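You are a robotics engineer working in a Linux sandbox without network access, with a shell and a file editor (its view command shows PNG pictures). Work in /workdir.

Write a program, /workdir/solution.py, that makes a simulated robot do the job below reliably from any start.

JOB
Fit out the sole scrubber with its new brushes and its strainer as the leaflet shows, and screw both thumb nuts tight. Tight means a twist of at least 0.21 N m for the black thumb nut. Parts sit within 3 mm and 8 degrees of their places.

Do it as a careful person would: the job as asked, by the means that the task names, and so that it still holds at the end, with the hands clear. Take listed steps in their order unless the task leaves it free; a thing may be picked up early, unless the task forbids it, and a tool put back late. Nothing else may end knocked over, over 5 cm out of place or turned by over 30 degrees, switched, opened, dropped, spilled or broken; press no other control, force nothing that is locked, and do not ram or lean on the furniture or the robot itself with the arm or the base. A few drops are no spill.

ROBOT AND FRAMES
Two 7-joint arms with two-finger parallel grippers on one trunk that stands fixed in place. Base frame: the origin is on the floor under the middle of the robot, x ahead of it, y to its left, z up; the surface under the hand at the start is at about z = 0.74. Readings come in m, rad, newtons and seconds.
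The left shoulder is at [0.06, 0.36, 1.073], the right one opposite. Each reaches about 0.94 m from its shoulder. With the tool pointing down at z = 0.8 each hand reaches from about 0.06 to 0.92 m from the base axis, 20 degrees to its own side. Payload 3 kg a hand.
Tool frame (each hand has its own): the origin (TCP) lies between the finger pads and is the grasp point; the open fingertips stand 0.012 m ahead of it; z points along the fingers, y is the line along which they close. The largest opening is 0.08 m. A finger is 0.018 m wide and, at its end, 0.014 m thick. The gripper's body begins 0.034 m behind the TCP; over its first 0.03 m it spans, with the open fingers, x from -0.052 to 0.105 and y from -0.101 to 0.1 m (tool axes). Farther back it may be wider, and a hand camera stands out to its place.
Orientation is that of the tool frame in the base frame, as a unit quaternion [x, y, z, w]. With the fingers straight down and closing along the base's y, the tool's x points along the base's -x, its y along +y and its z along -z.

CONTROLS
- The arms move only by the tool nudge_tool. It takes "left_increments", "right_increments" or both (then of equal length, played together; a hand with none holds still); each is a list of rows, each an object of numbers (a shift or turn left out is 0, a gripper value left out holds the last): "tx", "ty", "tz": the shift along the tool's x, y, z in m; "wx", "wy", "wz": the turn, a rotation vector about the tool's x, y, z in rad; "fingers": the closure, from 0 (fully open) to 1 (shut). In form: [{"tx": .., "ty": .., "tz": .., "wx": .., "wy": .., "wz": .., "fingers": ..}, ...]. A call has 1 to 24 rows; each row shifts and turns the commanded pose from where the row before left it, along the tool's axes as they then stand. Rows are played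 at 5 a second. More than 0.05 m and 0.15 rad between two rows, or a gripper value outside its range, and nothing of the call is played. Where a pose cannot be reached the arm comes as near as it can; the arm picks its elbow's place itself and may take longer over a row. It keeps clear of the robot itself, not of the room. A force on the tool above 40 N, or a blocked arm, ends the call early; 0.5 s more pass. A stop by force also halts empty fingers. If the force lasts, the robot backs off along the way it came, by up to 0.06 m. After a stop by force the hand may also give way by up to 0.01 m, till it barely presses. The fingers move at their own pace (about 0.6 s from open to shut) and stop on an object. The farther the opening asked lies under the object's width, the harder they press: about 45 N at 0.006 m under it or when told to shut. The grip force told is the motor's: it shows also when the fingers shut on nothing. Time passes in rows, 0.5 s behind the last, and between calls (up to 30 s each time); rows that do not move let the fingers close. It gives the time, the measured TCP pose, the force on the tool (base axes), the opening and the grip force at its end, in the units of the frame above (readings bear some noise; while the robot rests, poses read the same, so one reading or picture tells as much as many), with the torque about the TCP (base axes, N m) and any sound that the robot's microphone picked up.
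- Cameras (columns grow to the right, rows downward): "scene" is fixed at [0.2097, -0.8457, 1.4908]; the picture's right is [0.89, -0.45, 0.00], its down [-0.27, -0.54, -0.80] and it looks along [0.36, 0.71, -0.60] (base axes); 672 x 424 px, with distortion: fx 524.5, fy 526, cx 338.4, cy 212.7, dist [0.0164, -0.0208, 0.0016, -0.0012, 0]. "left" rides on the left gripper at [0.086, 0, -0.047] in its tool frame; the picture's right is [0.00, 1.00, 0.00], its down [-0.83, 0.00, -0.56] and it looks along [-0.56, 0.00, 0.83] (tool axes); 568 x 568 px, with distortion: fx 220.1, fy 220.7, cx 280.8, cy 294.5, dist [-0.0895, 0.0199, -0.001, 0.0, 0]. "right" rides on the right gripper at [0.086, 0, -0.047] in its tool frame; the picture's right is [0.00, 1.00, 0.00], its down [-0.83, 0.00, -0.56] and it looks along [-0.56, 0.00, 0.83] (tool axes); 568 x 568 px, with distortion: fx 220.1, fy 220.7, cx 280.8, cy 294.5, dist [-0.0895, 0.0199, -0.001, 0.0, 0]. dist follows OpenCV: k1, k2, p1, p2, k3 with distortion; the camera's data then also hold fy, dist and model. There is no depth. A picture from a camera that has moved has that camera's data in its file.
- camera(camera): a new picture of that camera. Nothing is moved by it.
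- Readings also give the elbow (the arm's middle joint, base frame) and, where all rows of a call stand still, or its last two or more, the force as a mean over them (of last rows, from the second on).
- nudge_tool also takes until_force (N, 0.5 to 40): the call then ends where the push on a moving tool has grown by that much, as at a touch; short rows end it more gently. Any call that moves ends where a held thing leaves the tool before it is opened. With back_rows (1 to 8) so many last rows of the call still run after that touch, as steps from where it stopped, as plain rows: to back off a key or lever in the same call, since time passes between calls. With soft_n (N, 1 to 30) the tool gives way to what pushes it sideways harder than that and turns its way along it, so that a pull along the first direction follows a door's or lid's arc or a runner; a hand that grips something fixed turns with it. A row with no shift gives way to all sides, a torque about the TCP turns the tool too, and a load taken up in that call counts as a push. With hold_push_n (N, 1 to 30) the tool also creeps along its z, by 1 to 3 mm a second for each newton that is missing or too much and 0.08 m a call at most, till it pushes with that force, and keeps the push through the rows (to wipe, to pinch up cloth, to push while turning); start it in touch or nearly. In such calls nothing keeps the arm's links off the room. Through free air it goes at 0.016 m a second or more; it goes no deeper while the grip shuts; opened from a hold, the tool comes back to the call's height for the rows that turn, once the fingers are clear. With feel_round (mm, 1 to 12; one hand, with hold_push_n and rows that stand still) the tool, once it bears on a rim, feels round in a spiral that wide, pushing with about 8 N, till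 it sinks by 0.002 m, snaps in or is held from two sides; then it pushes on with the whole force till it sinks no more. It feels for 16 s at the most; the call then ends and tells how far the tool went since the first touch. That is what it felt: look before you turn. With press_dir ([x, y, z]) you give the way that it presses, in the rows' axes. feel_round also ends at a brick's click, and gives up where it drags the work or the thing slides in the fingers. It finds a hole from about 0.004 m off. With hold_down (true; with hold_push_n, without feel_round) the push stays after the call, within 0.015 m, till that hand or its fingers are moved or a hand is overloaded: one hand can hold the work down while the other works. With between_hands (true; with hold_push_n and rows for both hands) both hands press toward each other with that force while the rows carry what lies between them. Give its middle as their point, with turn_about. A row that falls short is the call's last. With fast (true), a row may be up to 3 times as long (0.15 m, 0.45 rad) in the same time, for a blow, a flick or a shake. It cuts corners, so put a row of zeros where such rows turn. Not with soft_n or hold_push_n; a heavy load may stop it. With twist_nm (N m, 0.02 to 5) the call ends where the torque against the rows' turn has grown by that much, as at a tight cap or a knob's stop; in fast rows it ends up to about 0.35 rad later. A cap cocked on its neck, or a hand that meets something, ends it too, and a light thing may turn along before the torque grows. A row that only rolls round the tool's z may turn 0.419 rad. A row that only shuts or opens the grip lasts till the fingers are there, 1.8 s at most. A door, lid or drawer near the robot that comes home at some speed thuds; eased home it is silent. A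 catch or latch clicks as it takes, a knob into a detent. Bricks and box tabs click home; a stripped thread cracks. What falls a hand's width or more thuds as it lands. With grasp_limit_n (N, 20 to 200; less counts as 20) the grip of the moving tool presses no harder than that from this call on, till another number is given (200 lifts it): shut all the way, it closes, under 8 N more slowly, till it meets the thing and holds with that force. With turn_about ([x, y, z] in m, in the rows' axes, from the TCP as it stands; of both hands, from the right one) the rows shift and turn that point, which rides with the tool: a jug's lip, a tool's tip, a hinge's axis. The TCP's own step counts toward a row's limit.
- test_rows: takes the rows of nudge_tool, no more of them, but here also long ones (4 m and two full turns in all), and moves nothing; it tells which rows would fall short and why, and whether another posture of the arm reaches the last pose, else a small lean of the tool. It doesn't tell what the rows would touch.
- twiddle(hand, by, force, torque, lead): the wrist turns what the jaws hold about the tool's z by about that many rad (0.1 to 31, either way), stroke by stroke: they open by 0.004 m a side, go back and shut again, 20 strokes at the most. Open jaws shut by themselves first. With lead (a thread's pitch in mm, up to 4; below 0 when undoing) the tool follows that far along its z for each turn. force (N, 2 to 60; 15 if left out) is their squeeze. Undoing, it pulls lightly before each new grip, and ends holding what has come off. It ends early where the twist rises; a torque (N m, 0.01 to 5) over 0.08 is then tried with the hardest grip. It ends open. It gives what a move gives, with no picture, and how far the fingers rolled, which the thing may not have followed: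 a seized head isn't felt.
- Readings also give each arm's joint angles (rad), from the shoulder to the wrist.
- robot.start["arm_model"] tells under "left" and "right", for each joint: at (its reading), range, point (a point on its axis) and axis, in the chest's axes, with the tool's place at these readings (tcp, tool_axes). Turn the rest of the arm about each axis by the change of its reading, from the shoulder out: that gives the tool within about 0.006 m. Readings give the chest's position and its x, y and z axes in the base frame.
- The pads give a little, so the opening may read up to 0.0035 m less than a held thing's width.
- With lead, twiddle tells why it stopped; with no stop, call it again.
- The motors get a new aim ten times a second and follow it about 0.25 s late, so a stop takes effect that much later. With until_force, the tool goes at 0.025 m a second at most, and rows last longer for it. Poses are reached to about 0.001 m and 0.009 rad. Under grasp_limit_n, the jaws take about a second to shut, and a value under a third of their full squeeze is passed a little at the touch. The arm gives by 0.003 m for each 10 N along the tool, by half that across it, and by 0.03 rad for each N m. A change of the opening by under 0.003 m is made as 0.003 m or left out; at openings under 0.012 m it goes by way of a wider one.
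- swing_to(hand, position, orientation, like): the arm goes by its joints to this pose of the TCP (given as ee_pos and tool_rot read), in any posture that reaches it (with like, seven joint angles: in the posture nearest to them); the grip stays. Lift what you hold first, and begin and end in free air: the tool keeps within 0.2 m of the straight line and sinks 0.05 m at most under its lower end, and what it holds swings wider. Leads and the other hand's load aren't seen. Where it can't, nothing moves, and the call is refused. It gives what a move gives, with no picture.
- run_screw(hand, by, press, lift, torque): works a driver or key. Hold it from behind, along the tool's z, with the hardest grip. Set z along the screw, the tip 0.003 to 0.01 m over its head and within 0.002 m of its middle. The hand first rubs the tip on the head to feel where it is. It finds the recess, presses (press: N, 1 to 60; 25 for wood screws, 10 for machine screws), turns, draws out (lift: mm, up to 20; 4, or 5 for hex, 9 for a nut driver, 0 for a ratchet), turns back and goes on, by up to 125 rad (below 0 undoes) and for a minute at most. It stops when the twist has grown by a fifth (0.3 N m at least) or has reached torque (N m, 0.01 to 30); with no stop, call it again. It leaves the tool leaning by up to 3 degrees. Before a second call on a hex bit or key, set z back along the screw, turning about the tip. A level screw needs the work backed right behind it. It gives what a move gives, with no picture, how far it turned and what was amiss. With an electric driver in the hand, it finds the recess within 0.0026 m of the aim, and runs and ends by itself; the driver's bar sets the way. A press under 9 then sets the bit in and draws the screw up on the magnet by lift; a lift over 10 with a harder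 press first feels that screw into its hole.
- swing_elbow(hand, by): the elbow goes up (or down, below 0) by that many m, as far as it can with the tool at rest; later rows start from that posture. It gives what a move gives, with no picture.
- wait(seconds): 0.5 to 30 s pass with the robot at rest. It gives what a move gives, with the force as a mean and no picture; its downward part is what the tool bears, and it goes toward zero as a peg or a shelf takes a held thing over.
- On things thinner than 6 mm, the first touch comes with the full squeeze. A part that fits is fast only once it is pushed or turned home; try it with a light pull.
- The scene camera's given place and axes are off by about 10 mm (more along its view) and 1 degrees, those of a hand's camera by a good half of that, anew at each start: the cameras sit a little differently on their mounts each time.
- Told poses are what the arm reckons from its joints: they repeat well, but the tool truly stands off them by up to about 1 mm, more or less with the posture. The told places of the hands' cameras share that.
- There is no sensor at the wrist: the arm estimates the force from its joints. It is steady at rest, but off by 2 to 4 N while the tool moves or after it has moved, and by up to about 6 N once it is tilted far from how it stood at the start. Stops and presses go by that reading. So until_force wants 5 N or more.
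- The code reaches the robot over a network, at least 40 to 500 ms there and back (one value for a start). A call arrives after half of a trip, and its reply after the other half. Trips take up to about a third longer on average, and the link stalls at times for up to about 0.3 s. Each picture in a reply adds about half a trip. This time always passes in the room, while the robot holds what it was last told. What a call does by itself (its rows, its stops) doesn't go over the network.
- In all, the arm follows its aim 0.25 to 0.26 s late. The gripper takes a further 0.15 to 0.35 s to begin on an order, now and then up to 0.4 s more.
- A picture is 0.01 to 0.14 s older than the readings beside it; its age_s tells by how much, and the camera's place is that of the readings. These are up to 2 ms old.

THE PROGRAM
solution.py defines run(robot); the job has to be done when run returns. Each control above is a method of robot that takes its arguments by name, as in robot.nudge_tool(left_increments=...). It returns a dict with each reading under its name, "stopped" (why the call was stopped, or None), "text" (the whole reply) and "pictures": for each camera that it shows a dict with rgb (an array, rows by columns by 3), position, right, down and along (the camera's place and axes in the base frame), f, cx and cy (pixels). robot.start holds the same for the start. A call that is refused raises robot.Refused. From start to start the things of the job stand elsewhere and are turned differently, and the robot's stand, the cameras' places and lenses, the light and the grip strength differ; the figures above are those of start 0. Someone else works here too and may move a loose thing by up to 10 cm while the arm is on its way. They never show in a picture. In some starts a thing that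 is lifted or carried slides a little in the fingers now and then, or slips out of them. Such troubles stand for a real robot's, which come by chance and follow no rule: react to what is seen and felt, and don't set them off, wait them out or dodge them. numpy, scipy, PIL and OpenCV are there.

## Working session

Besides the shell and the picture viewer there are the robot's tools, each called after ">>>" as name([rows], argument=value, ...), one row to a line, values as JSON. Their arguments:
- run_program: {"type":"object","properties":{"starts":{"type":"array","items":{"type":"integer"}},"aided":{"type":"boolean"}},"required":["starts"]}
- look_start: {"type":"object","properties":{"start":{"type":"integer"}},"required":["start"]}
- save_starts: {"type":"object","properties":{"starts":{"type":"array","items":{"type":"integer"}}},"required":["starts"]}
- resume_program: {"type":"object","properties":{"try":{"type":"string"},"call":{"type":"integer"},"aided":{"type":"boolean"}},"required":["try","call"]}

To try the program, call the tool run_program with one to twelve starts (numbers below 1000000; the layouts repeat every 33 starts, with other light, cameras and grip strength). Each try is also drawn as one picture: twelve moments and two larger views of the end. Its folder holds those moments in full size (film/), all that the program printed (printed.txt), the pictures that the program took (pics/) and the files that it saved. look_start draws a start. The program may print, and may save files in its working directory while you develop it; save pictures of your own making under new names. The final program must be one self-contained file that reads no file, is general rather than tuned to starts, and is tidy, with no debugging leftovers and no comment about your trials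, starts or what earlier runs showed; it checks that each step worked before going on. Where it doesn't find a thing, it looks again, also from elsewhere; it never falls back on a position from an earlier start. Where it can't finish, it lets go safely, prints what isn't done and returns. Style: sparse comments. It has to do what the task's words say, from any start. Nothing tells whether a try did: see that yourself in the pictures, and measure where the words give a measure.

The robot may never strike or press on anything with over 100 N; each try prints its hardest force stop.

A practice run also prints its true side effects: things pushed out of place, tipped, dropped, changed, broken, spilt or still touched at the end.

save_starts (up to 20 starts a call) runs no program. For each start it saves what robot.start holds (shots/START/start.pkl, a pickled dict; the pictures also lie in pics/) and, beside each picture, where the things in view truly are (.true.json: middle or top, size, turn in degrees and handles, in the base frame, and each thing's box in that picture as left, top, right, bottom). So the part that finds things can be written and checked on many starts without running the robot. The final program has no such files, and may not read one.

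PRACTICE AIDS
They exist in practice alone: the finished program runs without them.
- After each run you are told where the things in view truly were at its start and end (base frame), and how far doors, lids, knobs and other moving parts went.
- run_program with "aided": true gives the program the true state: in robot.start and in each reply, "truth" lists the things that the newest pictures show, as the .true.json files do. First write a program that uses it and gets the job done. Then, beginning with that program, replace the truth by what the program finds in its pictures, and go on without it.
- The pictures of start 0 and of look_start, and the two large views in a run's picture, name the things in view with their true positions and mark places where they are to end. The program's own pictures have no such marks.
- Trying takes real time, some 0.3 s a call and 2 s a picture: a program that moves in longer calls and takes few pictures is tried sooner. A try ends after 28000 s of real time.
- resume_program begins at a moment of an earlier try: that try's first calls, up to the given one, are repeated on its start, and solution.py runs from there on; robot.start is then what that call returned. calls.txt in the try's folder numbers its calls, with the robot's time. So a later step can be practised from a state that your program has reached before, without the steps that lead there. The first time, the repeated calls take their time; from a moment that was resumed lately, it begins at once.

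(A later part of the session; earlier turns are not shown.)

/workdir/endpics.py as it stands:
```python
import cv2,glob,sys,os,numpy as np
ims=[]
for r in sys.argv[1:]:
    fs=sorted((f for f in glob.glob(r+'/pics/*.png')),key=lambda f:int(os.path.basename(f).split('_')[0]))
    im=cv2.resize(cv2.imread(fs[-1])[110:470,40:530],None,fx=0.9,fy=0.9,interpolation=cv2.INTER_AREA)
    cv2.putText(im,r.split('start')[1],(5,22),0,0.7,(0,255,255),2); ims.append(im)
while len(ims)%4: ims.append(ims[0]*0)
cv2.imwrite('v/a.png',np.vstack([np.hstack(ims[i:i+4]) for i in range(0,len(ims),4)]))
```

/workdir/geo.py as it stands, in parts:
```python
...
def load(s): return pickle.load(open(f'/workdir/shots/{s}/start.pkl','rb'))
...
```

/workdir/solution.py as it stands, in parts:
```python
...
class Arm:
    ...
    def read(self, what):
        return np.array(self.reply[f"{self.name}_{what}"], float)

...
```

>>> run_program(starts=[226,227,228,229,230,231,232,233,234,235,236,237])

```text
start 226: the program ran to its end; ended at 1382 s after 548 calls; force stops 0; side effects: none; picture: runs/055_start226/film.png
truly, at the start (base frame, m): splash disc middle [0.774, 0.103, 0.747], turned -92.0 degrees; black brush ring middle [0.42, 0.172, 0.75], turned 30.0 degrees; orange spacer middle [0.82, 0.171, 0.747], turned -172.0 degrees; blue brush ring middle [0.411, 0.339, 0.75], turned -140.0 degrees; orange spacer middle [0.913, 0.35, 0.747], turned 58.0 degrees; white brush ring middle [0.748, 0.283, 0.75], turned 77.0 degrees; clamp flange middle [0.711, 0.494, 0.746], turned 99.0 degrees; red strip brush middle [0.624, 0.28, 0.757], turned -155.0 degrees; splash disc middle [0.756, -0.059, 0.747], turned -70.0 degrees; black brush ring middle [0.42, -0.331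, 0.75], turned 151.0 degrees; orange spacer middle [0.471, -0.142, 0.747], turned -28.0 degrees; blue brush ring middle [0.845, -0.404, 0.75], turned 81.0 degrees; orange spacer middle [0.635, -0.175, 0.747], turned -69.0 degrees; white brush ring middle [0.698, -0.345, 0.75], turned -171.0 degrees; clamp flange middle [0.687, -0.239, 0.746], turned 108.0 degrees; red strip brush middle [0.806, -0.262, 0.757], turned -49.0 degrees
truly, at the end (base frame, m): splash disc middle [0.635, 0.132, 0.797], turned -81.0 degrees; black brush ring middle [0.635, 0.132, 0.814], turned 30.0 degrees; blue brush ring middle [0.635, 0.133, 0.848], turned -141.0 degrees; white brush ring middle [0.635, 0.132, 0.882], turned 66.0 degrees; clamp flange middle [0.635, 0.132, 0.898], turned 100.0 degrees; red strip brush middle [0.636, 0.075, 0.796], turned -90.0 degrees; splash disc middle [0.635, -0.032, 0.797], turned -44.0 degrees; black brush ring middle [0.636, -0.031, 0.814], turned 162.0 degrees; blue brush ring middle [0.635, -0.032, 0.848], turned 89.0 degrees; orange spacer middle [0.636, -0.032, 0.865], turned -110.0 degrees; white brush ring middle [0.635, -0.032, 0.882], turned -161.0 degrees; clamp flange middle [0.635, -0.032, 0.898], turned 118.0 degrees; red strip brush middle [0.634, 0.025, 0.796], turned -90.0 degrees; drain strainer middle [0.557, 0.05, 0.794], turned 136.0 degrees; black thumb nut middle [0.635, 0.132, 0.914], turned 26.0 degrees
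Trying again with a thumb nut: the fingers did not close on it.

start 227: the program ran to its end; ended at 1354 s after 552 calls; force stops 0; side effects: none; picture: runs/055_start227/film.png
truly, at the start (base frame, m): splash disc middle [0.371, 0.278, 0.747], turned -117.0 degrees; black brush ring middle [0.628, 0.347, 0.75], turned 177.0 degrees; orange spacer middle [0.781, 0.417, 0.747], turned 35.0 degrees; blue brush ring middle [0.635, 0.143, 0.75], turned -164.0 degrees; orange spacer middle [0.746, 0.181, 0.747], turned -60.0 degrees; white brush ring middle [0.656, 0.252, 0.75], turned -78.0 degrees; clamp flange middle [0.508, 0.201, 0.746], turned -151.0 degrees; red strip brush middle [0.405, 0.037, 0.757], turned 176.0 degrees; splash disc middle [0.517, -0.374, 0.747], turned 35.0 degrees; black brush ring middle [0.797, -0.421, 0.75], turned -107.0 degrees; orange spacer middle [0.626, -0.452, 0.747], turned -102.0 degrees; blue brush ring middle [0.423, -0.514, 0.75], turned -129.0 degrees; orange spacer middle [0.749, -0.278, 0.747], turned 102.0 degrees; white brush ring middle [0.745, -0.517, 0.75], turned 154.0 degrees; clamp flange middle [0.605, -0.264, 0.746], turned -166.0 degrees; red strip brush middle [0.68, -0.346, 0.757], turned 159.0 degrees
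truly, at the end (base frame, m): splash disc middle [0.635, 0.032, 0.797], turned -134.0 degrees; black brush ring middle [0.635, 0.032, 0.814], turned 166.0 degrees; blue brush ring middle [0.635, 0.032, 0.848], turned -104.0 degrees; white brush ring middle [0.635, 0.032, 0.882], turned -88.0 degrees; clamp flange middle [0.635, 0.032, 0.898], turned -160.0 degrees; red strip brush middle [0.636, -0.024, 0.796], turned 90.0 degrees; splash disc middle [0.635, -0.132, 0.797], turned 46.0 degrees; black brush ring middle [0.635, -0.132, 0.814], turned -97.0 degrees; blue brush ring middle [0.635, -0.132, 0.848], turned -104.0 degrees; orange spacer middle [0.635, -0.132, 0.831], turned 113.0 degrees; white brush ring middle [0.635, -0.132, 0.882], turned 164.0 degrees; clamp flange middle [0.634, -0.132, 0.898], turned 154.0 degrees; red strip brush middle [0.636, -0.075, 0.796], turned 90.0 degrees; drain strainer middle [0.558, -0.05, 0.794], turned 85.0 degrees; black thumb nut middle [0.635, 0.032, 0.914], turned -42.0 degrees; black thumb nut middle [0.635, -0.132, 0.914], turned 144.0 degrees

start 228: the program ran to its end; ended at 1417 s after 560 calls; force stops 0; side effects: none; picture: runs/055_start228/film.png
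truly, at the start (base frame, m): splash disc middle [0.488, 0.217, 0.747], turned -171.0 degrees; black brush ring middle [0.717, 0.487, 0.75], turned 64.0 degrees; orange spacer middle [0.918, 0.378, 0.747], turned -171.0 degrees; blue brush ring middle [0.389, 0.263, 0.75], turned -177.0 degrees; orange spacer middle [0.346, 0.387, 0.747], turned 122.0 degrees; white brush ring middle [0.684, 0.374, 0.75], turned -172.0 degrees; clamp flange middle [0.567, 0.385, 0.746], turned 18.0 degrees; red strip brush middle [0.74, 0.192, 0.757], turned -167.0 degrees; splash disc middle [0.451, 0.072, 0.747], turned -162.0 degrees; black brush ring middle [0.792, -0.386, 0.75], turned 177.0 degrees; orange spacer middle [0.582, -0.374, 0.747], turned -88.0 degrees; blue brush ring middle [0.477, -0.317, 0.75], turned -111.0 degrees; orange spacer middle [0.406, -0.006, 0.747], turned 151.0 degrees; white brush ring middle [0.515, -0.195, 0.75], turned -109.0 degrees; clamp flange middle [0.841, -0.268, 0.746], turned -24.0 degrees; red strip brush middle [0.629, -0.165, 0.757], turned -133.0 degrees
truly, at the end (base frame, m): splash disc middle [0.635, -0.032, 0.797], turned -171.0 degrees; black brush ring middle [0.635, 0.132, 0.814], turned 54.0 degrees; blue brush ring middle [0.634, 0.132, 0.848], turned 173.0 degrees; white brush ring middle [0.635, 0.132, 0.882], turned 178.0 degrees; clamp flange middle [0.635, 0.133, 0.898], turned 8.0 degrees; red strip brush middle [0.634, 0.075, 0.796], turned -89.0 degrees; splash disc middle [0.635, 0.133, 0.797], turned -162.0 degrees; black brush ring middle [0.635, -0.032, 0.814], turned -173.0 degrees; blue brush ring middle [0.635, -0.031, 0.848], turned -102.0 degrees; orange spacer middle [0.635, 0.132, 0.831], turned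 150.0 degrees; white brush ring middle [0.636, -0.032, 0.882], turned -96.0 degrees; clamp flange middle [0.634, -0.032, 0.898], turned -44.0 degrees; red strip brush middle [0.636, 0.025, 0.796], turned -90.0 degrees; drain strainer middle [0.558, 0.05, 0.794], turned -104.0 degrees; black thumb nut middle [0.635, 0.132, 0.914], turned -56.0 degrees; black thumb nut middle [0.635, -0.032, 0.914], turned -14.0 degrees
Trying again with a splash disc: the fingers did not close on it.

start 229: the program ran to its end; ended at 1635 s after 637 calls; force stops 1, the hardest at 40 N; side effects: none; picture: runs/055_start229/film.png
truly, at the start (base frame, m): splash disc middle [0.582, 0.432, 0.747], turned 172.0 degrees; black brush ring middle [0.786, 0.394, 0.75], turned 102.0 degrees; orange spacer middle [0.593, 0.282, 0.747], turned 129.0 degrees; blue brush ring middle [0.673, 0.395, 0.75], turned -102.0 degrees; orange spacer middle [0.776, 0.066, 0.747], turned 116.0 degrees; white brush ring middle [0.746, 0.241, 0.75], turned 1.0 degrees; clamp flange middle [0.374, 0.106, 0.746], turned 171.0 degrees; red strip brush middle [0.509, 0.332, 0.757], turned -113.0 degrees; splash disc middle [0.602, -0.419, 0.747], turned -101.0 degrees; black brush ring middle [0.344, -0.153, 0.75], turned -150.0 degrees; orange spacer middle [0.88, -0.206, 0.747], turned -137.0 degrees; blue brush ring middle [0.658, -0.186, 0.75], turned 25.0 degrees; orange spacer middle [0.834, -0.029, 0.747], turned 7.0 degrees; white brush ring middle [0.688, -0.397, 0.75], turned 16.0 degrees; clamp flange middle [0.461, -0.09, 0.746], turned 6.0 degrees; red strip brush middle [0.911, -0.306, 0.757], turned -130.0 degrees
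truly, at the end (base frame, m): splash disc middle [0.635, 0.133, 0.797], turned 163.0 degrees; black brush ring middle [0.635, 0.133, 0.814], turned 93.0 degrees; blue brush ring middle [0.635, 0.132, 0.848], turned -112.0 degrees; white brush ring middle [0.635, 0.132, 0.882], turned -9.0 degrees; clamp flange middle [0.635, 0.133, 0.898], turned 170.0 degrees; red strip brush middle [0.635, 0.075, 0.796], turned -89.0 degrees; splash disc middle [0.635, -0.032, 0.797], turned -91.0 degrees; black brush ring middle [0.635, -0.032, 0.814], turned -140.0 degrees; blue brush ring middle [0.634, -0.032, 0.848], turned 5.0 degrees; white brush ring middle [0.635, -0.032, 0.882], turned 25.0 degrees; clamp flange middle [0.635, -0.032, 0.898], turned 9.0 degrees; red strip brush middle [0.634, 0.025, 0.796], turned -90.0 degrees; drain strainer middle [0.557, 0.05, 0.794], turned -28.0 degrees; black thumb nut middle [0.635, 0.132, 0.914], turned -161.0 degrees; black thumb nut middle [0.635, -0.032, 0.914], turned 18.0 degrees
Trying again with a spacer: it slipped from the fingers.
Trying again with a white ring: something is in the hand's way.

start 230: the program ran to its end; ended at 1656 s after 580 calls; force stops 0; side effects: none; picture: runs/055_start230/film.png
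truly, at the start (base frame, m): splash disc middle [0.473, 0.2, 0.747], turned -28.0 degrees; black brush ring middle [0.72, 0.484, 0.75], turned 46.0 degrees; orange spacer middle [0.666, 0.314, 0.747], turned -161.0 degrees; blue brush ring middle [0.821, 0.392, 0.75], turned 39.0 degrees; orange spacer middle [0.737, 0.579, 0.747], turned 71.0 degrees; white brush ring middle [0.375, 0.26, 0.75], turned -76.0 degrees; clamp flange middle [0.576, 0.463, 0.746], turned 82.0 degrees; red strip brush middle [0.75, 0.222, 0.757], turned -10.0 degrees; splash disc middle [0.656, -0.261, 0.747], turned -50.0 degrees; black brush ring middle [0.632, -0.396, 0.75], turned -141.0 degrees; orange spacer middle [0.454, -0.08, 0.747], turned -147.0 degrees; blue brush ring middle [0.47, 0.094, 0.75], turned 119.0 degrees; orange spacer middle [0.538, -0.115, 0.747], turned -156.0 degrees; white brush ring middle [0.887, -0.191, 0.75], turned 172.0 degrees; clamp flange middle [0.369, -0.214, 0.746], turned 40.0 degrees; red strip brush middle [0.657, -0.139, 0.757], turned -135.0 degrees
truly, at the end (base frame, m): splash disc middle [0.635, 0.182, 0.797], turned -27.0 degrees; black brush ring middle [0.635, 0.182, 0.814], turned 46.0 degrees; blue brush ring middle [0.635, 0.182, 0.848], turned 59.0 degrees; white brush ring middle [0.635, 0.018, 0.882], turned -86.0 degrees; clamp flange middle [0.635, 0.182, 0.898], turned 81.0 degrees; red strip brush middle [0.636, 0.125, 0.796], turned -90.0 degrees; splash disc middle [0.636, 0.018, 0.797], turned -40.0 degrees; black brush ring middle [0.636, 0.018, 0.814], turned -131.0 degrees; blue brush ring middle [0.635, 0.018, 0.848], turned 135.0 degrees; white brush ring middle [0.635, 0.183, 0.882], turned 172.0 degrees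; clamp flange middle [0.635, 0.018, 0.898], turned 50.0 degrees; red strip brush middle [0.636, 0.075, 0.796], turned -90.0 degrees; drain strainer middle [0.556, 0.1, 0.794], turned 44.0 degrees; black thumb nut middle [0.635, 0.182, 0.914], turned -136.0 degrees; black thumb nut middle [0.635, 0.018, 0.914], turned 117.0 degrees; wheeled truck middle [0.63, -0.925, 0.782], turned 90.0 degrees
Trying again with a blue ring: it is no longer where it was.

start 231: the program ran to its end; ended at 1473 s after 564 calls; force stops 0; side effects: none; picture: runs/055_start231/film.png
truly, at the start (base frame, m): splash disc middle [0.475, 0.185, 0.747], turned -166.0 degrees; black brush ring middle [0.66, 0.306, 0.75], turned 39.0 degrees; orange spacer middle [0.575, 0.179, 0.747], turned 178.0 degrees; blue brush ring middle [0.654, 0.43, 0.75], turned -60.0 degrees; orange spacer middle [0.448, 0.437, 0.747], turned -149.0 degrees; white brush ring middle [0.536, 0.319, 0.75], turned -45.0 degrees; clamp flange middle [0.798, 0.481, 0.746], turned -14.0 degrees; red strip brush middle [0.8, 0.292, 0.757], turned 153.0 degrees; splash disc middle [0.652, -0.458, 0.747], turned 175.0 degrees; black brush ring middle [0.899, -0.299, 0.75], turned -53.0 degrees; orange spacer middle [0.517, -0.222, 0.747], turned -8.0 degrees; blue brush ring middle [0.897, -0.425, 0.75], turned 59.0 degrees; orange spacer middle [0.536, -0.366, 0.747], turned -37.0 degrees; white brush ring middle [0.746, -0.249, 0.75], turned 27.0 degrees; clamp flange middle [0.693, -0.332, 0.746], turned -139.0 degrees; red strip brush middle [0.794, -0.12, 0.757], turned 16.0 degrees
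truly, at the end (base frame, m): splash disc middle [0.685, 0.082, 0.797], turned -170.0 degrees; black brush ring middle [0.685, 0.082, 0.814], turned 30.0 degrees; blue brush ring middle [0.685, 0.082, 0.848], turned -71.0 degrees; white brush ring middle [0.685, 0.083, 0.882], turned -55.0 degrees; clamp flange middle [0.685, 0.082, 0.898], turned -24.0 degrees; red strip brush middle [0.686, 0.026, 0.796], turned 90.0 degrees; splash disc middle [0.685, -0.082, 0.797], turned -172.0 degrees; black brush ring middle [0.685, -0.082, 0.814], turned -42.0 degrees; orange spacer middle [0.685, -0.082, 0.865], turned 3.0 degrees; blue brush ring middle [0.685, -0.082, 0.848], turned 69.0 degrees; orange spacer middle [0.685, -0.082, 0.831], turned -24.0 degrees; white brush ring middle [0.685, -0.082, 0.882], turned 20.0 degrees; clamp flange middle [0.685, -0.082, 0.898], turned -129.0 degrees; red strip brush middle [0.686, -0.026, 0.796], turned 90.0 degrees; drain strainer middle [0.607, 0.0, 0.794], turned 75.0 degrees; black thumb nut middle [0.685, 0.082, 0.914], turned 116.0 degrees
Trying again with a spacer: it slipped from the fingers.

start 232: the program ran to its end; ended at 1215 s after 501 calls; force stops 0; side effects: none; picture: runs/055_start232/film.png
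truly, at the start (base frame, m): splash disc middle [0.684, 0.032, 0.747], turned 176.0 degrees; black brush ring middle [0.473, 0.153, 0.75], turned 92.0 degrees; orange spacer middle [0.785, -0.077, 0.747], turned 8.0 degrees; blue brush ring middle [0.512, 0.029, 0.75], turned -40.0 degrees; orange spacer middle [0.631, 0.284, 0.747], turned -126.0 degrees; white brush ring middle [0.658, 0.133, 0.75], turned 54.0 degrees; clamp flange middle [0.773, 0.328, 0.746], turned 12.0 degrees; red strip brush middle [0.792, 0.029, 0.757], turned -165.0 degrees; splash disc middle [0.467, -0.078, 0.747], turned 175.0 degrees; black brush ring middle [0.44, -0.474, 0.75], turned 145.0 degrees; orange spacer middle [0.743, -0.169, 0.747], turned -65.0 degrees; blue brush ring middle [0.594, -0.399, 0.75], turned 143.0 degrees; orange spacer middle [0.806, -0.184, 0.747], turned -96.0 degrees; white brush ring middle [0.665, -0.538, 0.75], turned -52.0 degrees; clamp flange middle [0.772, -0.464, 0.746], turned 1.0 degrees; red strip brush middle [0.702, -0.377, 0.757], turned 125.0 degrees
truly, at the end (base frame, m): splash disc middle [0.634, -0.068, 0.797], turned -117.0 degrees; black brush ring middle [0.635, -0.068, 0.814], turned 93.0 degrees; orange spacer middle [0.635, -0.232, 0.865], turned 29.0 degrees; blue brush ring middle [0.635, -0.068, 0.848], turned -30.0 degrees; white brush ring middle [0.635, -0.068, 0.882], turned 54.0 degrees; clamp flange middle [0.635, -0.067, 0.898], turned 1.0 degrees; red strip brush middle [0.634, -0.124, 0.796], turned -90.0 degrees; splash disc middle [0.635, -0.232, 0.797], turned 166.0 degrees; black brush ring middle [0.635, -0.232, 0.814], turned 145.0 degrees; blue brush ring middle [0.635, -0.232, 0.848], turned 143.0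 degrees; orange spacer middle [0.634, -0.232, 0.831], turned -116.0 degrees; white brush ring middle [0.635, -0.232, 0.882], turned -52.0 degrees; clamp flange middle [0.635, -0.233, 0.898], turned 1.0 degrees; red strip brush middle [0.636, -0.175, 0.796], turned 90.0 degrees; drain strainer middle [0.557, -0.151, 0.794], turned 48.0 degrees; black thumb nut middle [0.635, -0.068, 0.914], turned 69.0 degrees

start 233: the program ran to its end; ended at 1449 s after 506 calls; force stops 0; side effects: none; picture: runs/055_start233/film.png
truly, at the start (base frame, m): splash disc middle [0.558, 0.09, 0.747], turned 126.0 degrees; black brush ring middle [0.716, 0.31, 0.75], turned -178.0 degrees; orange spacer middle [0.442, 0.092, 0.747], turned -83.0 degrees; blue brush ring middle [0.554, 0.351, 0.75], turned 99.0 degrees; orange spacer middle [0.384, 0.198, 0.747], turned 51.0 degrees; white brush ring middle [0.749, 0.217, 0.75], turned -3.0 degrees; clamp flange middle [0.795, 0.111, 0.746], turned 54.0 degrees; red strip brush middle [0.761, -0.021, 0.757], turned -37.0 degrees; splash disc middle [0.403, -0.162, 0.747], turned 39.0 degrees; black brush ring middle [0.79, -0.409, 0.75], turned -105.0 degrees; orange spacer middle [0.652, -0.365, 0.747], turned 95.0 degrees; blue brush ring middle [0.489, -0.517, 0.75], turned 79.0 degrees; orange spacer middle [0.776, -0.159, 0.747], turned -179.0 degrees; white brush ring middle [0.806, -0.5, 0.75], turned 110.0 degrees; clamp flange middle [0.565, -0.385, 0.746], turned -63.0 degrees; red strip brush middle [0.776, -0.307, 0.757], turned 152.0 degrees
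truly, at the end (base frame, m): splash disc middle [0.635, -0.068, 0.797], turned 136.0 degrees; black brush ring middle [0.634, -0.068, 0.814], turned 172.0 degrees; blue brush ring middle [0.636, -0.068, 0.848], turned 89.0 degrees; orange spacer middle [0.635, -0.231, 0.831], turned 42.0 degrees; white brush ring middle [0.635, -0.067, 0.882], turned -14.0 degrees; clamp flange middle [0.635, -0.067, 0.898], turned 55.0 degrees; red strip brush middle [0.636, -0.125, 0.796], turned -90.0 degrees; splash disc middle [0.635, -0.231, 0.797], turned 27.0 degrees; black brush ring middle [0.635, -0.232, 0.814], turned -96.0 degrees; blue brush ring middle [0.635, -0.232, 0.848], turned 79.0 degrees; orange spacer middle [0.635, -0.232, 0.865], turned -146.0 degrees; white brush ring middle [0.635, -0.232, 0.882], turned 110.0 degrees; clamp flange middle [0.635, -0.232, 0.898], turned -33.0 degrees; red strip brush middle [0.634, -0.175, 0.796], turned 90.0 degrees; drain strainer middle [0.557, -0.15, 0.794], turned 128.0 degrees; black thumb nut middle [0.635, -0.068, 0.914], turned 81.0 degrees

start 234: the program ran to its end; ended at 1340 s after 562 calls; force stops 0; side effects: none; picture: runs/055_start234/film.png
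truly, at the start (base frame, m): splash disc middle [0.518, 0.319, 0.747], turned 60.0 degrees; black brush ring middle [0.847, 0.494, 0.75], turned 100.0 degrees; orange spacer middle [0.68, 0.289, 0.747], turned 70.0 degrees; blue brush ring middle [0.84, 0.402, 0.75], turned -7.0 degrees; orange spacer middle [0.733, 0.404, 0.747], turned 48.0 degrees; white brush ring middle [0.636, 0.394, 0.75], turned -60.0 degrees; clamp flange middle [0.681, 0.51, 0.746], turned -174.0 degrees; red strip brush middle [0.787, 0.176, 0.757], turned -123.0 degrees; splash disc middle [0.757, 0.05, 0.747], turned 56.0 degrees; black brush ring middle [0.464, 0.031, 0.75], turned -131.0 degrees; orange spacer middle [0.646, -0.373, 0.747], turned 94.0 degrees; blue brush ring middle [0.511, -0.278, 0.75], turned 126.0 degrees; orange spacer middle [0.754, -0.032, 0.747], turned -177.0 degrees; white brush ring middle [0.744, -0.287, 0.75], turned -34.0 degrees; clamp flange middle [0.673, -0.162, 0.746], turned -45.0 degrees; red strip brush middle [0.788, -0.199, 0.757], turned -77.0 degrees
truly, at the end (base frame, m): splash disc middle [0.635, 0.182, 0.797], turned 81.0 degrees; black brush ring middle [0.635, 0.018, 0.814], turned 69.0 degrees; blue brush ring middle [0.635, 0.183, 0.848], turned -7.0 degrees; white brush ring middle [0.635, 0.183, 0.882], turned -61.0 degrees; clamp flange middle [0.635, 0.183, 0.898], turned -180.0 degrees; red strip brush middle [0.636, 0.126, 0.796], turned -90.0 degrees; splash disc middle [0.635, 0.018, 0.797], turned 63.0 degrees; black brush ring middle [0.635, 0.183, 0.814], turned -121.0 degrees; blue brush ring middle [0.635, 0.019, 0.848], turned 137.0 degrees; white brush ring middle [0.636, 0.018, 0.882], turned -24.0 degrees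; clamp flange middle [0.635, 0.018, 0.898], turned -34.0 degrees; red strip brush middle [0.634, 0.075, 0.796], turned -90.0 degrees; drain strainer middle [0.558, 0.1, 0.794], turned 87.0 degrees; black thumb nut middle [0.635, 0.182, 0.914], turned -179.0 degrees; black thumb nut middle [0.635, 0.018, 0.914], turned -172.0 degrees; wheeled truck middle [0.63, -0.925, 0.782], turned 90.0 degrees
Trying again with a splash disc: the fingers did not close on it.

start 235: the program ran to its end; ended at 1446 s after 566 calls; force stops 0; side effects: none; picture: runs/055_start235/film.png
truly, at the start (base frame, m): splash disc middle [0.613, 0.389, 0.747], turned 78.0 degrees; black brush ring middle [0.463, 0.53, 0.75], turned 56.0 degrees; orange spacer middle [0.684, 0.306, 0.747], turned -121.0 degrees; blue brush ring middle [0.778, 0.157, 0.75], turned -138.0 degrees; orange spacer middle [0.618, 0.322, 0.747], turned 26.0 degrees; white brush ring middle [0.537, 0.288, 0.75], turned -142.0 degrees; clamp flange middle [0.605, 0.48, 0.746], turned 67.0 degrees; red strip brush middle [0.762, 0.293, 0.757], turned 148.0 degrees; splash disc middle [0.555, -0.303, 0.747], turned 97.0 degrees; black brush ring middle [0.666, -0.242, 0.75], turned -16.0 degrees; orange spacer middle [0.482, -0.274, 0.747], turned -44.0 degrees; blue brush ring middle [0.621, -0.464, 0.75], turned -72.0 degrees; orange spacer middle [0.747, -0.302, 0.747], turned 45.0 degrees; white brush ring middle [0.464, -0.037, 0.75], turned 26.0 degrees; clamp flange middle [0.744, -0.211, 0.746], turned 45.0 degrees; red strip brush middle [0.444, 0.09, 0.757], turned -175.0 degrees
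truly, at the end (base frame, m): splash disc middle [0.635, 0.132, 0.797], turned 64.0 degrees; black brush ring middle [0.635, 0.132, 0.814], turned 50.0 degrees; blue brush ring middle [0.635, 0.132, 0.848], turned -157.0 degrees; white brush ring middle [0.635, 0.132, 0.882], turned -132.0 degrees; clamp flange middle [0.635, 0.132, 0.898], turned 62.0 degrees; red strip brush middle [0.636, 0.075, 0.796], turned 90.0 degrees; splash disc middle [0.635, -0.031, 0.797], turned 104.0 degrees; black brush ring middle [0.635, -0.032, 0.814], turned -6.0 degrees; blue brush ring middle [0.635, -0.032, 0.848], turned -62.0 degrees; white brush ring middle [0.635, -0.031, 0.882], turned 26.0 degrees; clamp flange middle [0.635, -0.032, 0.898], turned 55.0 degrees; red strip brush middle [0.636, 0.025, 0.796], turned 90.0 degrees; drain strainer middle [0.557, 0.049, 0.794], turned 114.0 degrees; black thumb nut middle [0.635, 0.132, 0.914], turned -4.0 degrees; black thumb nut middle [0.635, -0.032, 0.914], turned -56.0 degrees
Trying again with a black ring: the fingers did not close on it.

start 236: the program ran to its end; ended at 1227 s after 486 calls; force stops 0; side effects: none; picture: runs/055_start236/film.png
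truly, at the start (base frame, m): splash disc middle [0.476, 0.232, 0.747], turned 166.0 degrees; black brush ring middle [0.725, 0.225, 0.75], turned 105.0 degrees; orange spacer middle [0.39, 0.34, 0.747], turned 101.0 degrees; blue brush ring middle [0.764, -0.003, 0.75], turned -101.0 degrees; orange spacer middle [0.628, 0.399, 0.747], turned -129.0 degrees; white brush ring middle [0.606, 0.315, 0.75], turned -85.0 degrees; clamp flange middle [0.594, 0.487, 0.746], turned 135.0 degrees; red strip brush middle [0.729, 0.384, 0.757], turned -178.0 degrees; splash disc middle [0.394, -0.033, 0.747], turned 125.0 degrees; black brush ring middle [0.469, 0.114, 0.75], turned -13.0 degrees; orange spacer middle [0.53, -0.149, 0.747], turned -81.0 degrees; blue brush ring middle [0.543, -0.45, 0.75], turned 160.0 degrees; orange spacer middle [0.726, -0.322, 0.747], turned -6.0 degrees; white brush ring middle [0.652, -0.398, 0.75], turned -87.0 degrees; clamp flange middle [0.762, -0.255, 0.746], turned -17.0 degrees; red strip brush middle [0.637, -0.149, 0.757], turned -114.0 degrees
truly, at the end (base frame, m): splash disc middle [0.635, 0.132, 0.797], turned 153.0 degrees; black brush ring middle [0.635, -0.031, 0.814], turned 100.0 degrees; blue brush ring middle [0.635, 0.132, 0.848], turned 109.0 degrees; white brush ring middle [0.635, 0.132, 0.882], turned -94.0 degrees; clamp flange middle [0.635, 0.132, 0.898], turned 126.0 degrees; red strip brush middle [0.636, 0.075, 0.796], turned -90.0 degrees; splash disc middle [0.636, -0.032, 0.797], turned 124.0 degrees; black brush ring middle [0.635, 0.133, 0.814], turned -25.0 degrees; orange spacer middle [0.635, -0.032, 0.865], turned -100.0 degrees; blue brush ring middle [0.635, -0.032, 0.848], turned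 170.0 degrees; white brush ring middle [0.635, -0.032, 0.882], turned -76.0 degrees; clamp flange middle [0.635, -0.032, 0.898], turned -6.0 degrees; red strip brush middle [0.636, 0.025, 0.796], turned -90.0 degrees; drain strainer middle [0.556, 0.05, 0.794], turned 63.0 degrees; black thumb nut middle [0.635, 0.132, 0.914], turned 123.0 degrees; black thumb nut middle [0.635, -0.032, 0.914], turned 121.0 degrees

start 237: the program ran to its end; ended at 1724 s after 620 calls; force stops 0; side effects: none; picture: runs/055_start237/film.png
truly, at the start (base frame, m): splash disc middle [0.628, 0.088, 0.747], turned 85.0 degrees; black brush ring middle [0.43, 0.05, 0.75], turned 159.0 degrees; orange spacer middle [0.731, 0.112, 0.747], turned 2.0 degrees; blue brush ring middle [0.685, 0.212, 0.75], turned -113.0 degrees; orange spacer middle [0.548, 0.261, 0.747], turned -105.0 degrees; white brush ring middle [0.701, 0.345, 0.75], turned -91.0 degrees; clamp flange middle [0.81, 0.139, 0.746], turned 86.0 degrees; red strip brush middle [0.849, 0.214, 0.757], turned 105.0 degrees; splash disc middle [0.823, -0.158, 0.747], turned 170.0 degrees; black brush ring middle [0.491, -0.238, 0.75], turned 8.0 degrees; orange spacer middle [0.84, -0.299, 0.747], turned 85.0 degrees; blue brush ring middle [0.866, -0.516, 0.75], turned -67.0 degrees; orange spacer middle [0.703, -0.29, 0.747], turned -50.0 degrees; white brush ring middle [0.708, -0.485, 0.75], turned -25.0 degrees; clamp flange middle [0.552, -0.554, 0.746], turned -166.0 degrees; red strip brush middle [0.631, -0.367, 0.757], turned 161.0 degrees
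truly, at the end (base frame, m): splash disc middle [0.685, -0.018, 0.797], turned 135.0 degrees; black brush ring middle [0.685, -0.018, 0.814], turned 157.0 degrees; blue brush ring middle [0.685, -0.018, 0.848], turned -124.0 degrees; white brush ring middle [0.685, -0.017, 0.882], turned -101.0 degrees; clamp flange middle [0.685, -0.017, 0.898], turned 87.0 degrees; red strip brush middle [0.684, -0.075, 0.796], turned 89.0 degrees; splash disc middle [0.685, -0.182, 0.797], turned 150.0 degrees; black brush ring middle [0.686, -0.182, 0.814], turned 9.0 degrees; orange spacer middle [0.685, -0.182, 0.831], turned 66.0 degrees; blue brush ring middle [0.685, -0.182, 0.848], turned -57.0 degrees; orange spacer middle [0.685, -0.182, 0.865], turned -117.0 degrees; white brush ring middle [0.685, -0.182, 0.882], turned -24.0 degrees; clamp flange middle [0.685, -0.182, 0.898], turned -156.0 degrees; red strip brush middle [0.684, -0.125, 0.796], turned 90.0 degrees; drain strainer middle [0.608, -0.1, 0.794], turned 53.0 degrees; black thumb nut middle [0.685, -0.018, 0.914], turned -121.0 degrees
Trying again with a red strip brush: it slipped from the fingers.
```

```bash
cd /workdir; python endpics.py runs/055*; cmp solution.py final_v8.py && echo same
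```

```text
same
```

View /workdir/v/a.png

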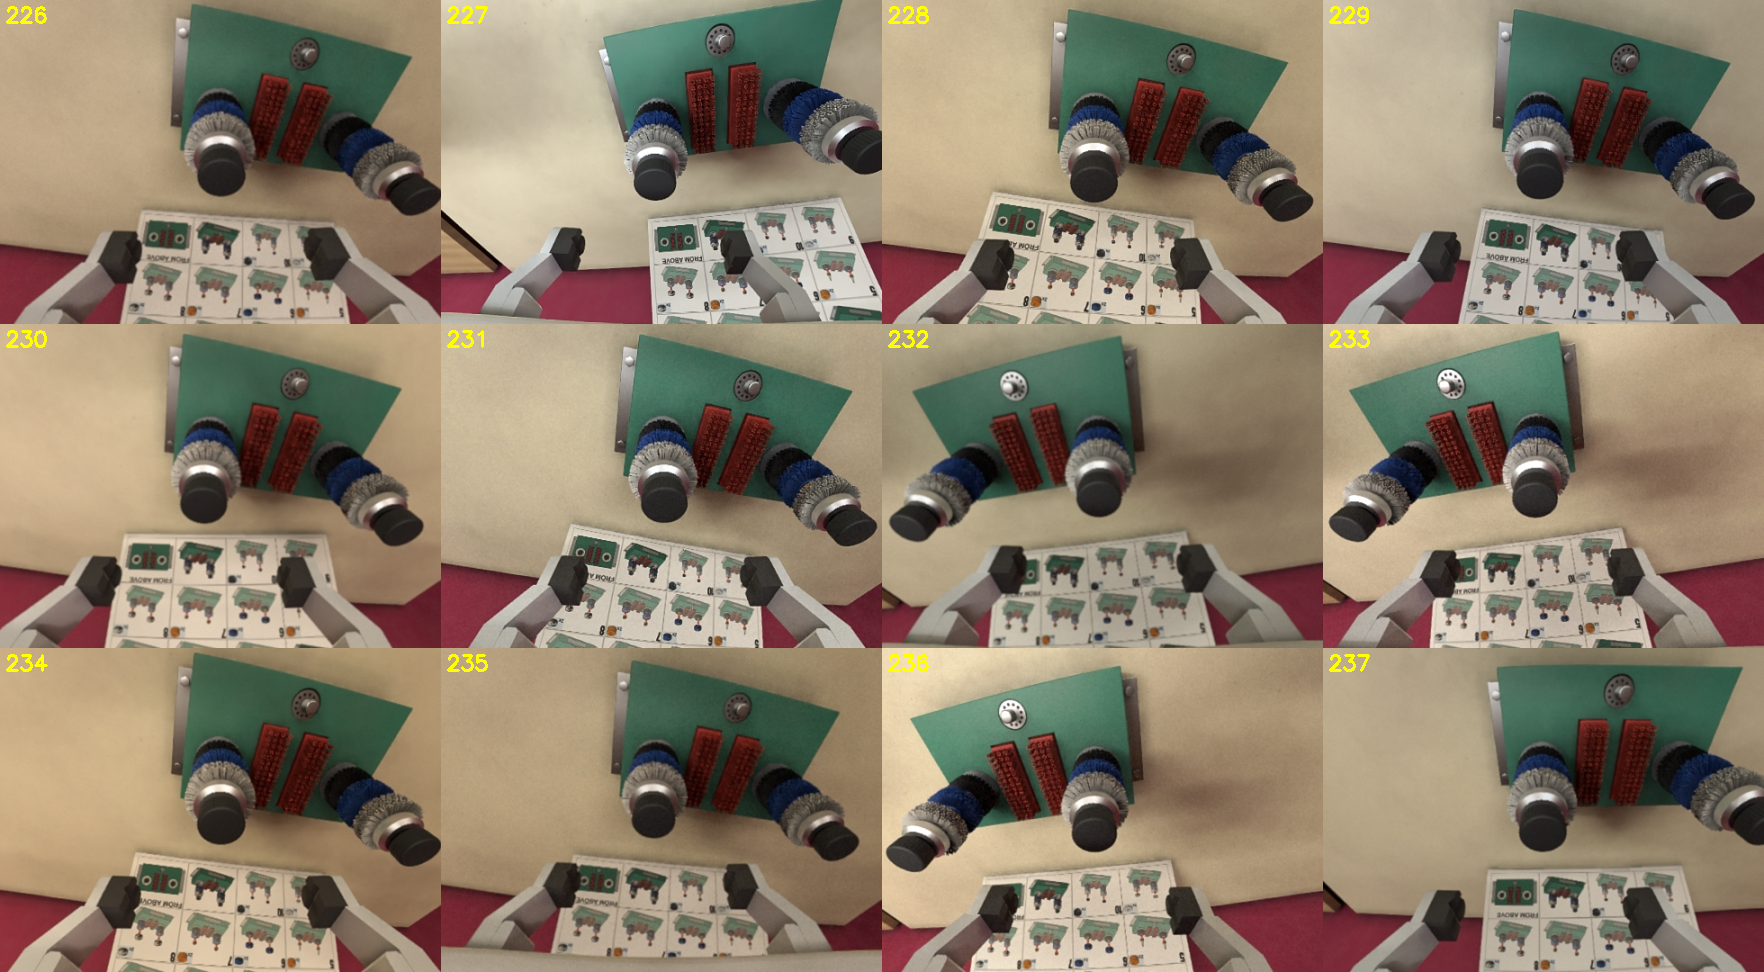

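```bash
cd /workdir; cat > miss.py <<'EOF'
import cv2,glob,sys,os,json,re,numpy as np
rows=[]
for r in sys.argv[1:]:
    L=[l.split() for l in open(r+'/calls.txt') if l.strip() and l.split()[0].isdigit()]
    fs=sorted((f for f in glob.glob(r+'/pics/*.png') if not os.path.basename(f).startswith('000')),key=lambda f:int(os.path.basename(f).split('_')[0]))
    s='';seq=[]
    for l in L:
        c={'nudge_tool':'n','wait':'w','camera':'C','twiddle':'T','swing_to':'S','swing_elbow':'E'}[l[3]]; s+=c
        if c=='C': seq.append((int(l[0]),s[:-2])); s=''
    J=[json.load(open(f[:-4]+'.json')) for f in fs]
    P=np.array([j['position'] for j in J]); A=np.array([j['along'] for j in J])
    # a survey = 12 looks in a row at one height
    k=[i for i in range(24,len(P)-11) if np.ptp(P[i:i+12,2])<0.012 and P[i,2]>1.0 and P[i-1,2]<0.98]
    print(r,[(seq[i-1],seq[i]) for i in k])
    for i in k[:2]:
        def crop(f,t):
            im=cv2.resize(cv2.imread(f)[120:440,120:440],None,fx=1,fy=1); cv2.putText(im,t,(4,18),0,0.55,(0,255,255),2); return im
        # next low look after the survey
        low=[j for j in range(i+12,len(P)) if P[j,2]<0.98]
        d=[np.linalg.norm((P[j]-P[i-1])[:2]) for j in low[:6]]
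        print('   before',P[i-1].round(3),'after',[P[j].round(3).tolist() for j in low[:6]])
        # where the part was, seen in the best survey picture afterwards
        j0=J[i-1]; ax=np.array([j0[k] for k in('right','down','along')]).T; tool=ax@np.array([[0.0,-0.8269,-0.5624],[1,0,0],[0,-0.5624,0.8269]]).T
        spot=P[i-1]-tool@[0.0855,0,-0.0475]-[0,0,0.105]
        best=None
        for j in range(i,i+12):
            q=J[j]; c=(spot-P[j])@np.array([q[k] for k in('right','down','along')]).T; u=c[:2]/c[2]; rr=u@u; u=u*(1+q['dist'][0]*rr+q['dist'][1]*rr*rr)*q['f']+[q['cx'],q['cy']]
            sc=np.linalg.norm(u-[284,250])
            if c[2]>0 and (best is None or sc<best[0]): best=(sc,j,u)
        im=cv2.imread(fs[best[1]]); cv2.drawMarker(im,tuple(int(x) for x in best[2]),(0,0,255),cv2.MARKER_CROSS,14,1); u=np.clip(best[2],80,487).astype(int)
        im=cv2.resize(im[u[1]-80:u[1]+80,u[0]-80:u[0]+80],None,fx=2,fy=2,interpolation=cv2.INTER_CUBIC); cv2.putText(im,'after',(4,18),0,0.55,(0,255,255),2)
        rows.append(np.vstack([crop(fs[i-1],r.split('start')[1]+' before'),im]))
cv2.imwrite('v/a.png',np.hstack(rows))
EOF
python miss.py runs/055_start226 runs/055_start228 runs/055_start234 runs/055_start235 runs/055_start229 | cut -c1-260
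```

```text
runs/055_start226 [((440, 'nn'), (448, 'nnnnnn'))]
   before [0.624 0.371 0.905] after [[0.666, 0.341, 0.89], [0.74, 0.429, 0.889], [0.425, -0.313, 0.89], [0.5, -0.402, 0.89], [0.671, 0.341, 0.905], [0.428, -0.312, 0.905]]
runs/055_start228 [((151, 'n'), (159, 'nnnnnn'))]
   before [0.399 0.217 0.903] after [[0.359, 0.088, 0.885], [0.448, 0.162, 0.887], [0.35, 0.183, 0.887], [0.407, 0.082, 0.887], [0.364, 0.086, 0.904], [0.353, 0.183, 0.904]]
runs/055_start234 [((184, 'n'), (192, 'nnnnnn'))]
   before [0.68  0.023 0.912] after [[0.722, 0.139, 0.886], [0.862, 0.186, 0.901], [0.726, 0.155, 0.896], [0.378, 0.046, 0.902], [0.758, 0.461, 0.887], [0.646, 0.404, 0.902]]
runs/055_start235 [((232, 'nn'), (240, 'nnnnnn'))]
   before [0.378 0.513 0.903] after [[0.418, 0.465, 0.891], [0.492, 0.376, 0.89], [0.421, 0.465, 0.903], [0.533, 0.319, 0.901], [0.661, -0.302, 0.903], [0.536, -0.463, 0.903]]
runs/055_start229 [((259, 'nnSnE'), (267, 'nnnnnn')), ((449, 'n'), (455, 'nnnn'))]
   before [ 0.785 -0.225  0.873] after [[0.736, -0.046, 0.853], [0.89, -0.039, 0.925], [0.787, -0.223, 0.871], [0.935, -0.226, 0.927], [0.688, 0.081, 0.886], [0.749, -0.012, 0.902]]
   before [ 0.602 -0.397  0.904] after [[0.626, -0.444, 0.889], [0.7, -0.356, 0.889], [0.658, 0.239, 0.89], [0.732, 0.328, 0.889], [0.629, -0.444, 0.903], [0.666, 0.24, 0.91]]
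```

View /workdir/v/a.png

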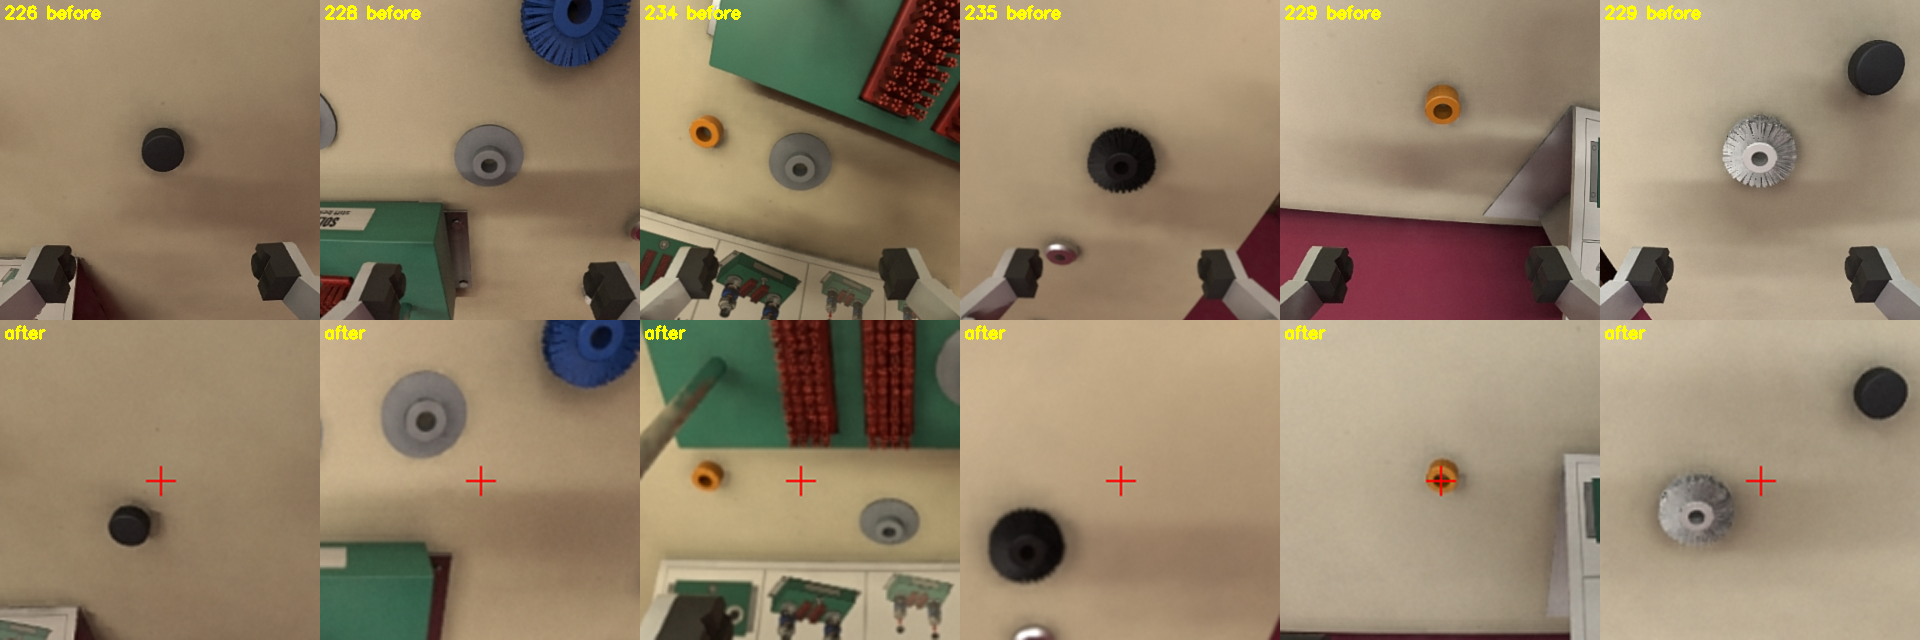

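```bash
cd /workdir; cmp solution.py runs/055_start237/solution.py && echo "identical to the tested file"; grep -n -i -E "#D|DEBUG|pickle|open\(|truth|log\(|note\(|TODO" solution.py; grep -n "print(" solution.py; awk 'length>120' solution.py | wc -l; python -c "import ast;ast.parse(open('solution.py').read());print('ok')"; grep -L "Stopped" runs/055*/printed.txt | wc -l
```

```text
identical to the tested file
118:        return edge_field(np.log(self.rgb + 30), 0.02)
598:    off = np.log((np.median(tints, 0) + 0.1) / (kind.tint + 0.1))
662:        total = total + weight[..., None] * np.log(np.dstack([strength + 0.02, sample(view.rgb, pixels) + 10]))
1383:                print(f"Trying again with a {kind.name}: {mishap}.")
1402:        print(f"Stopped: {trouble}. Not fitted:", ", ".join(place.kind.name for place in job.open_places))
0
ok
12
```

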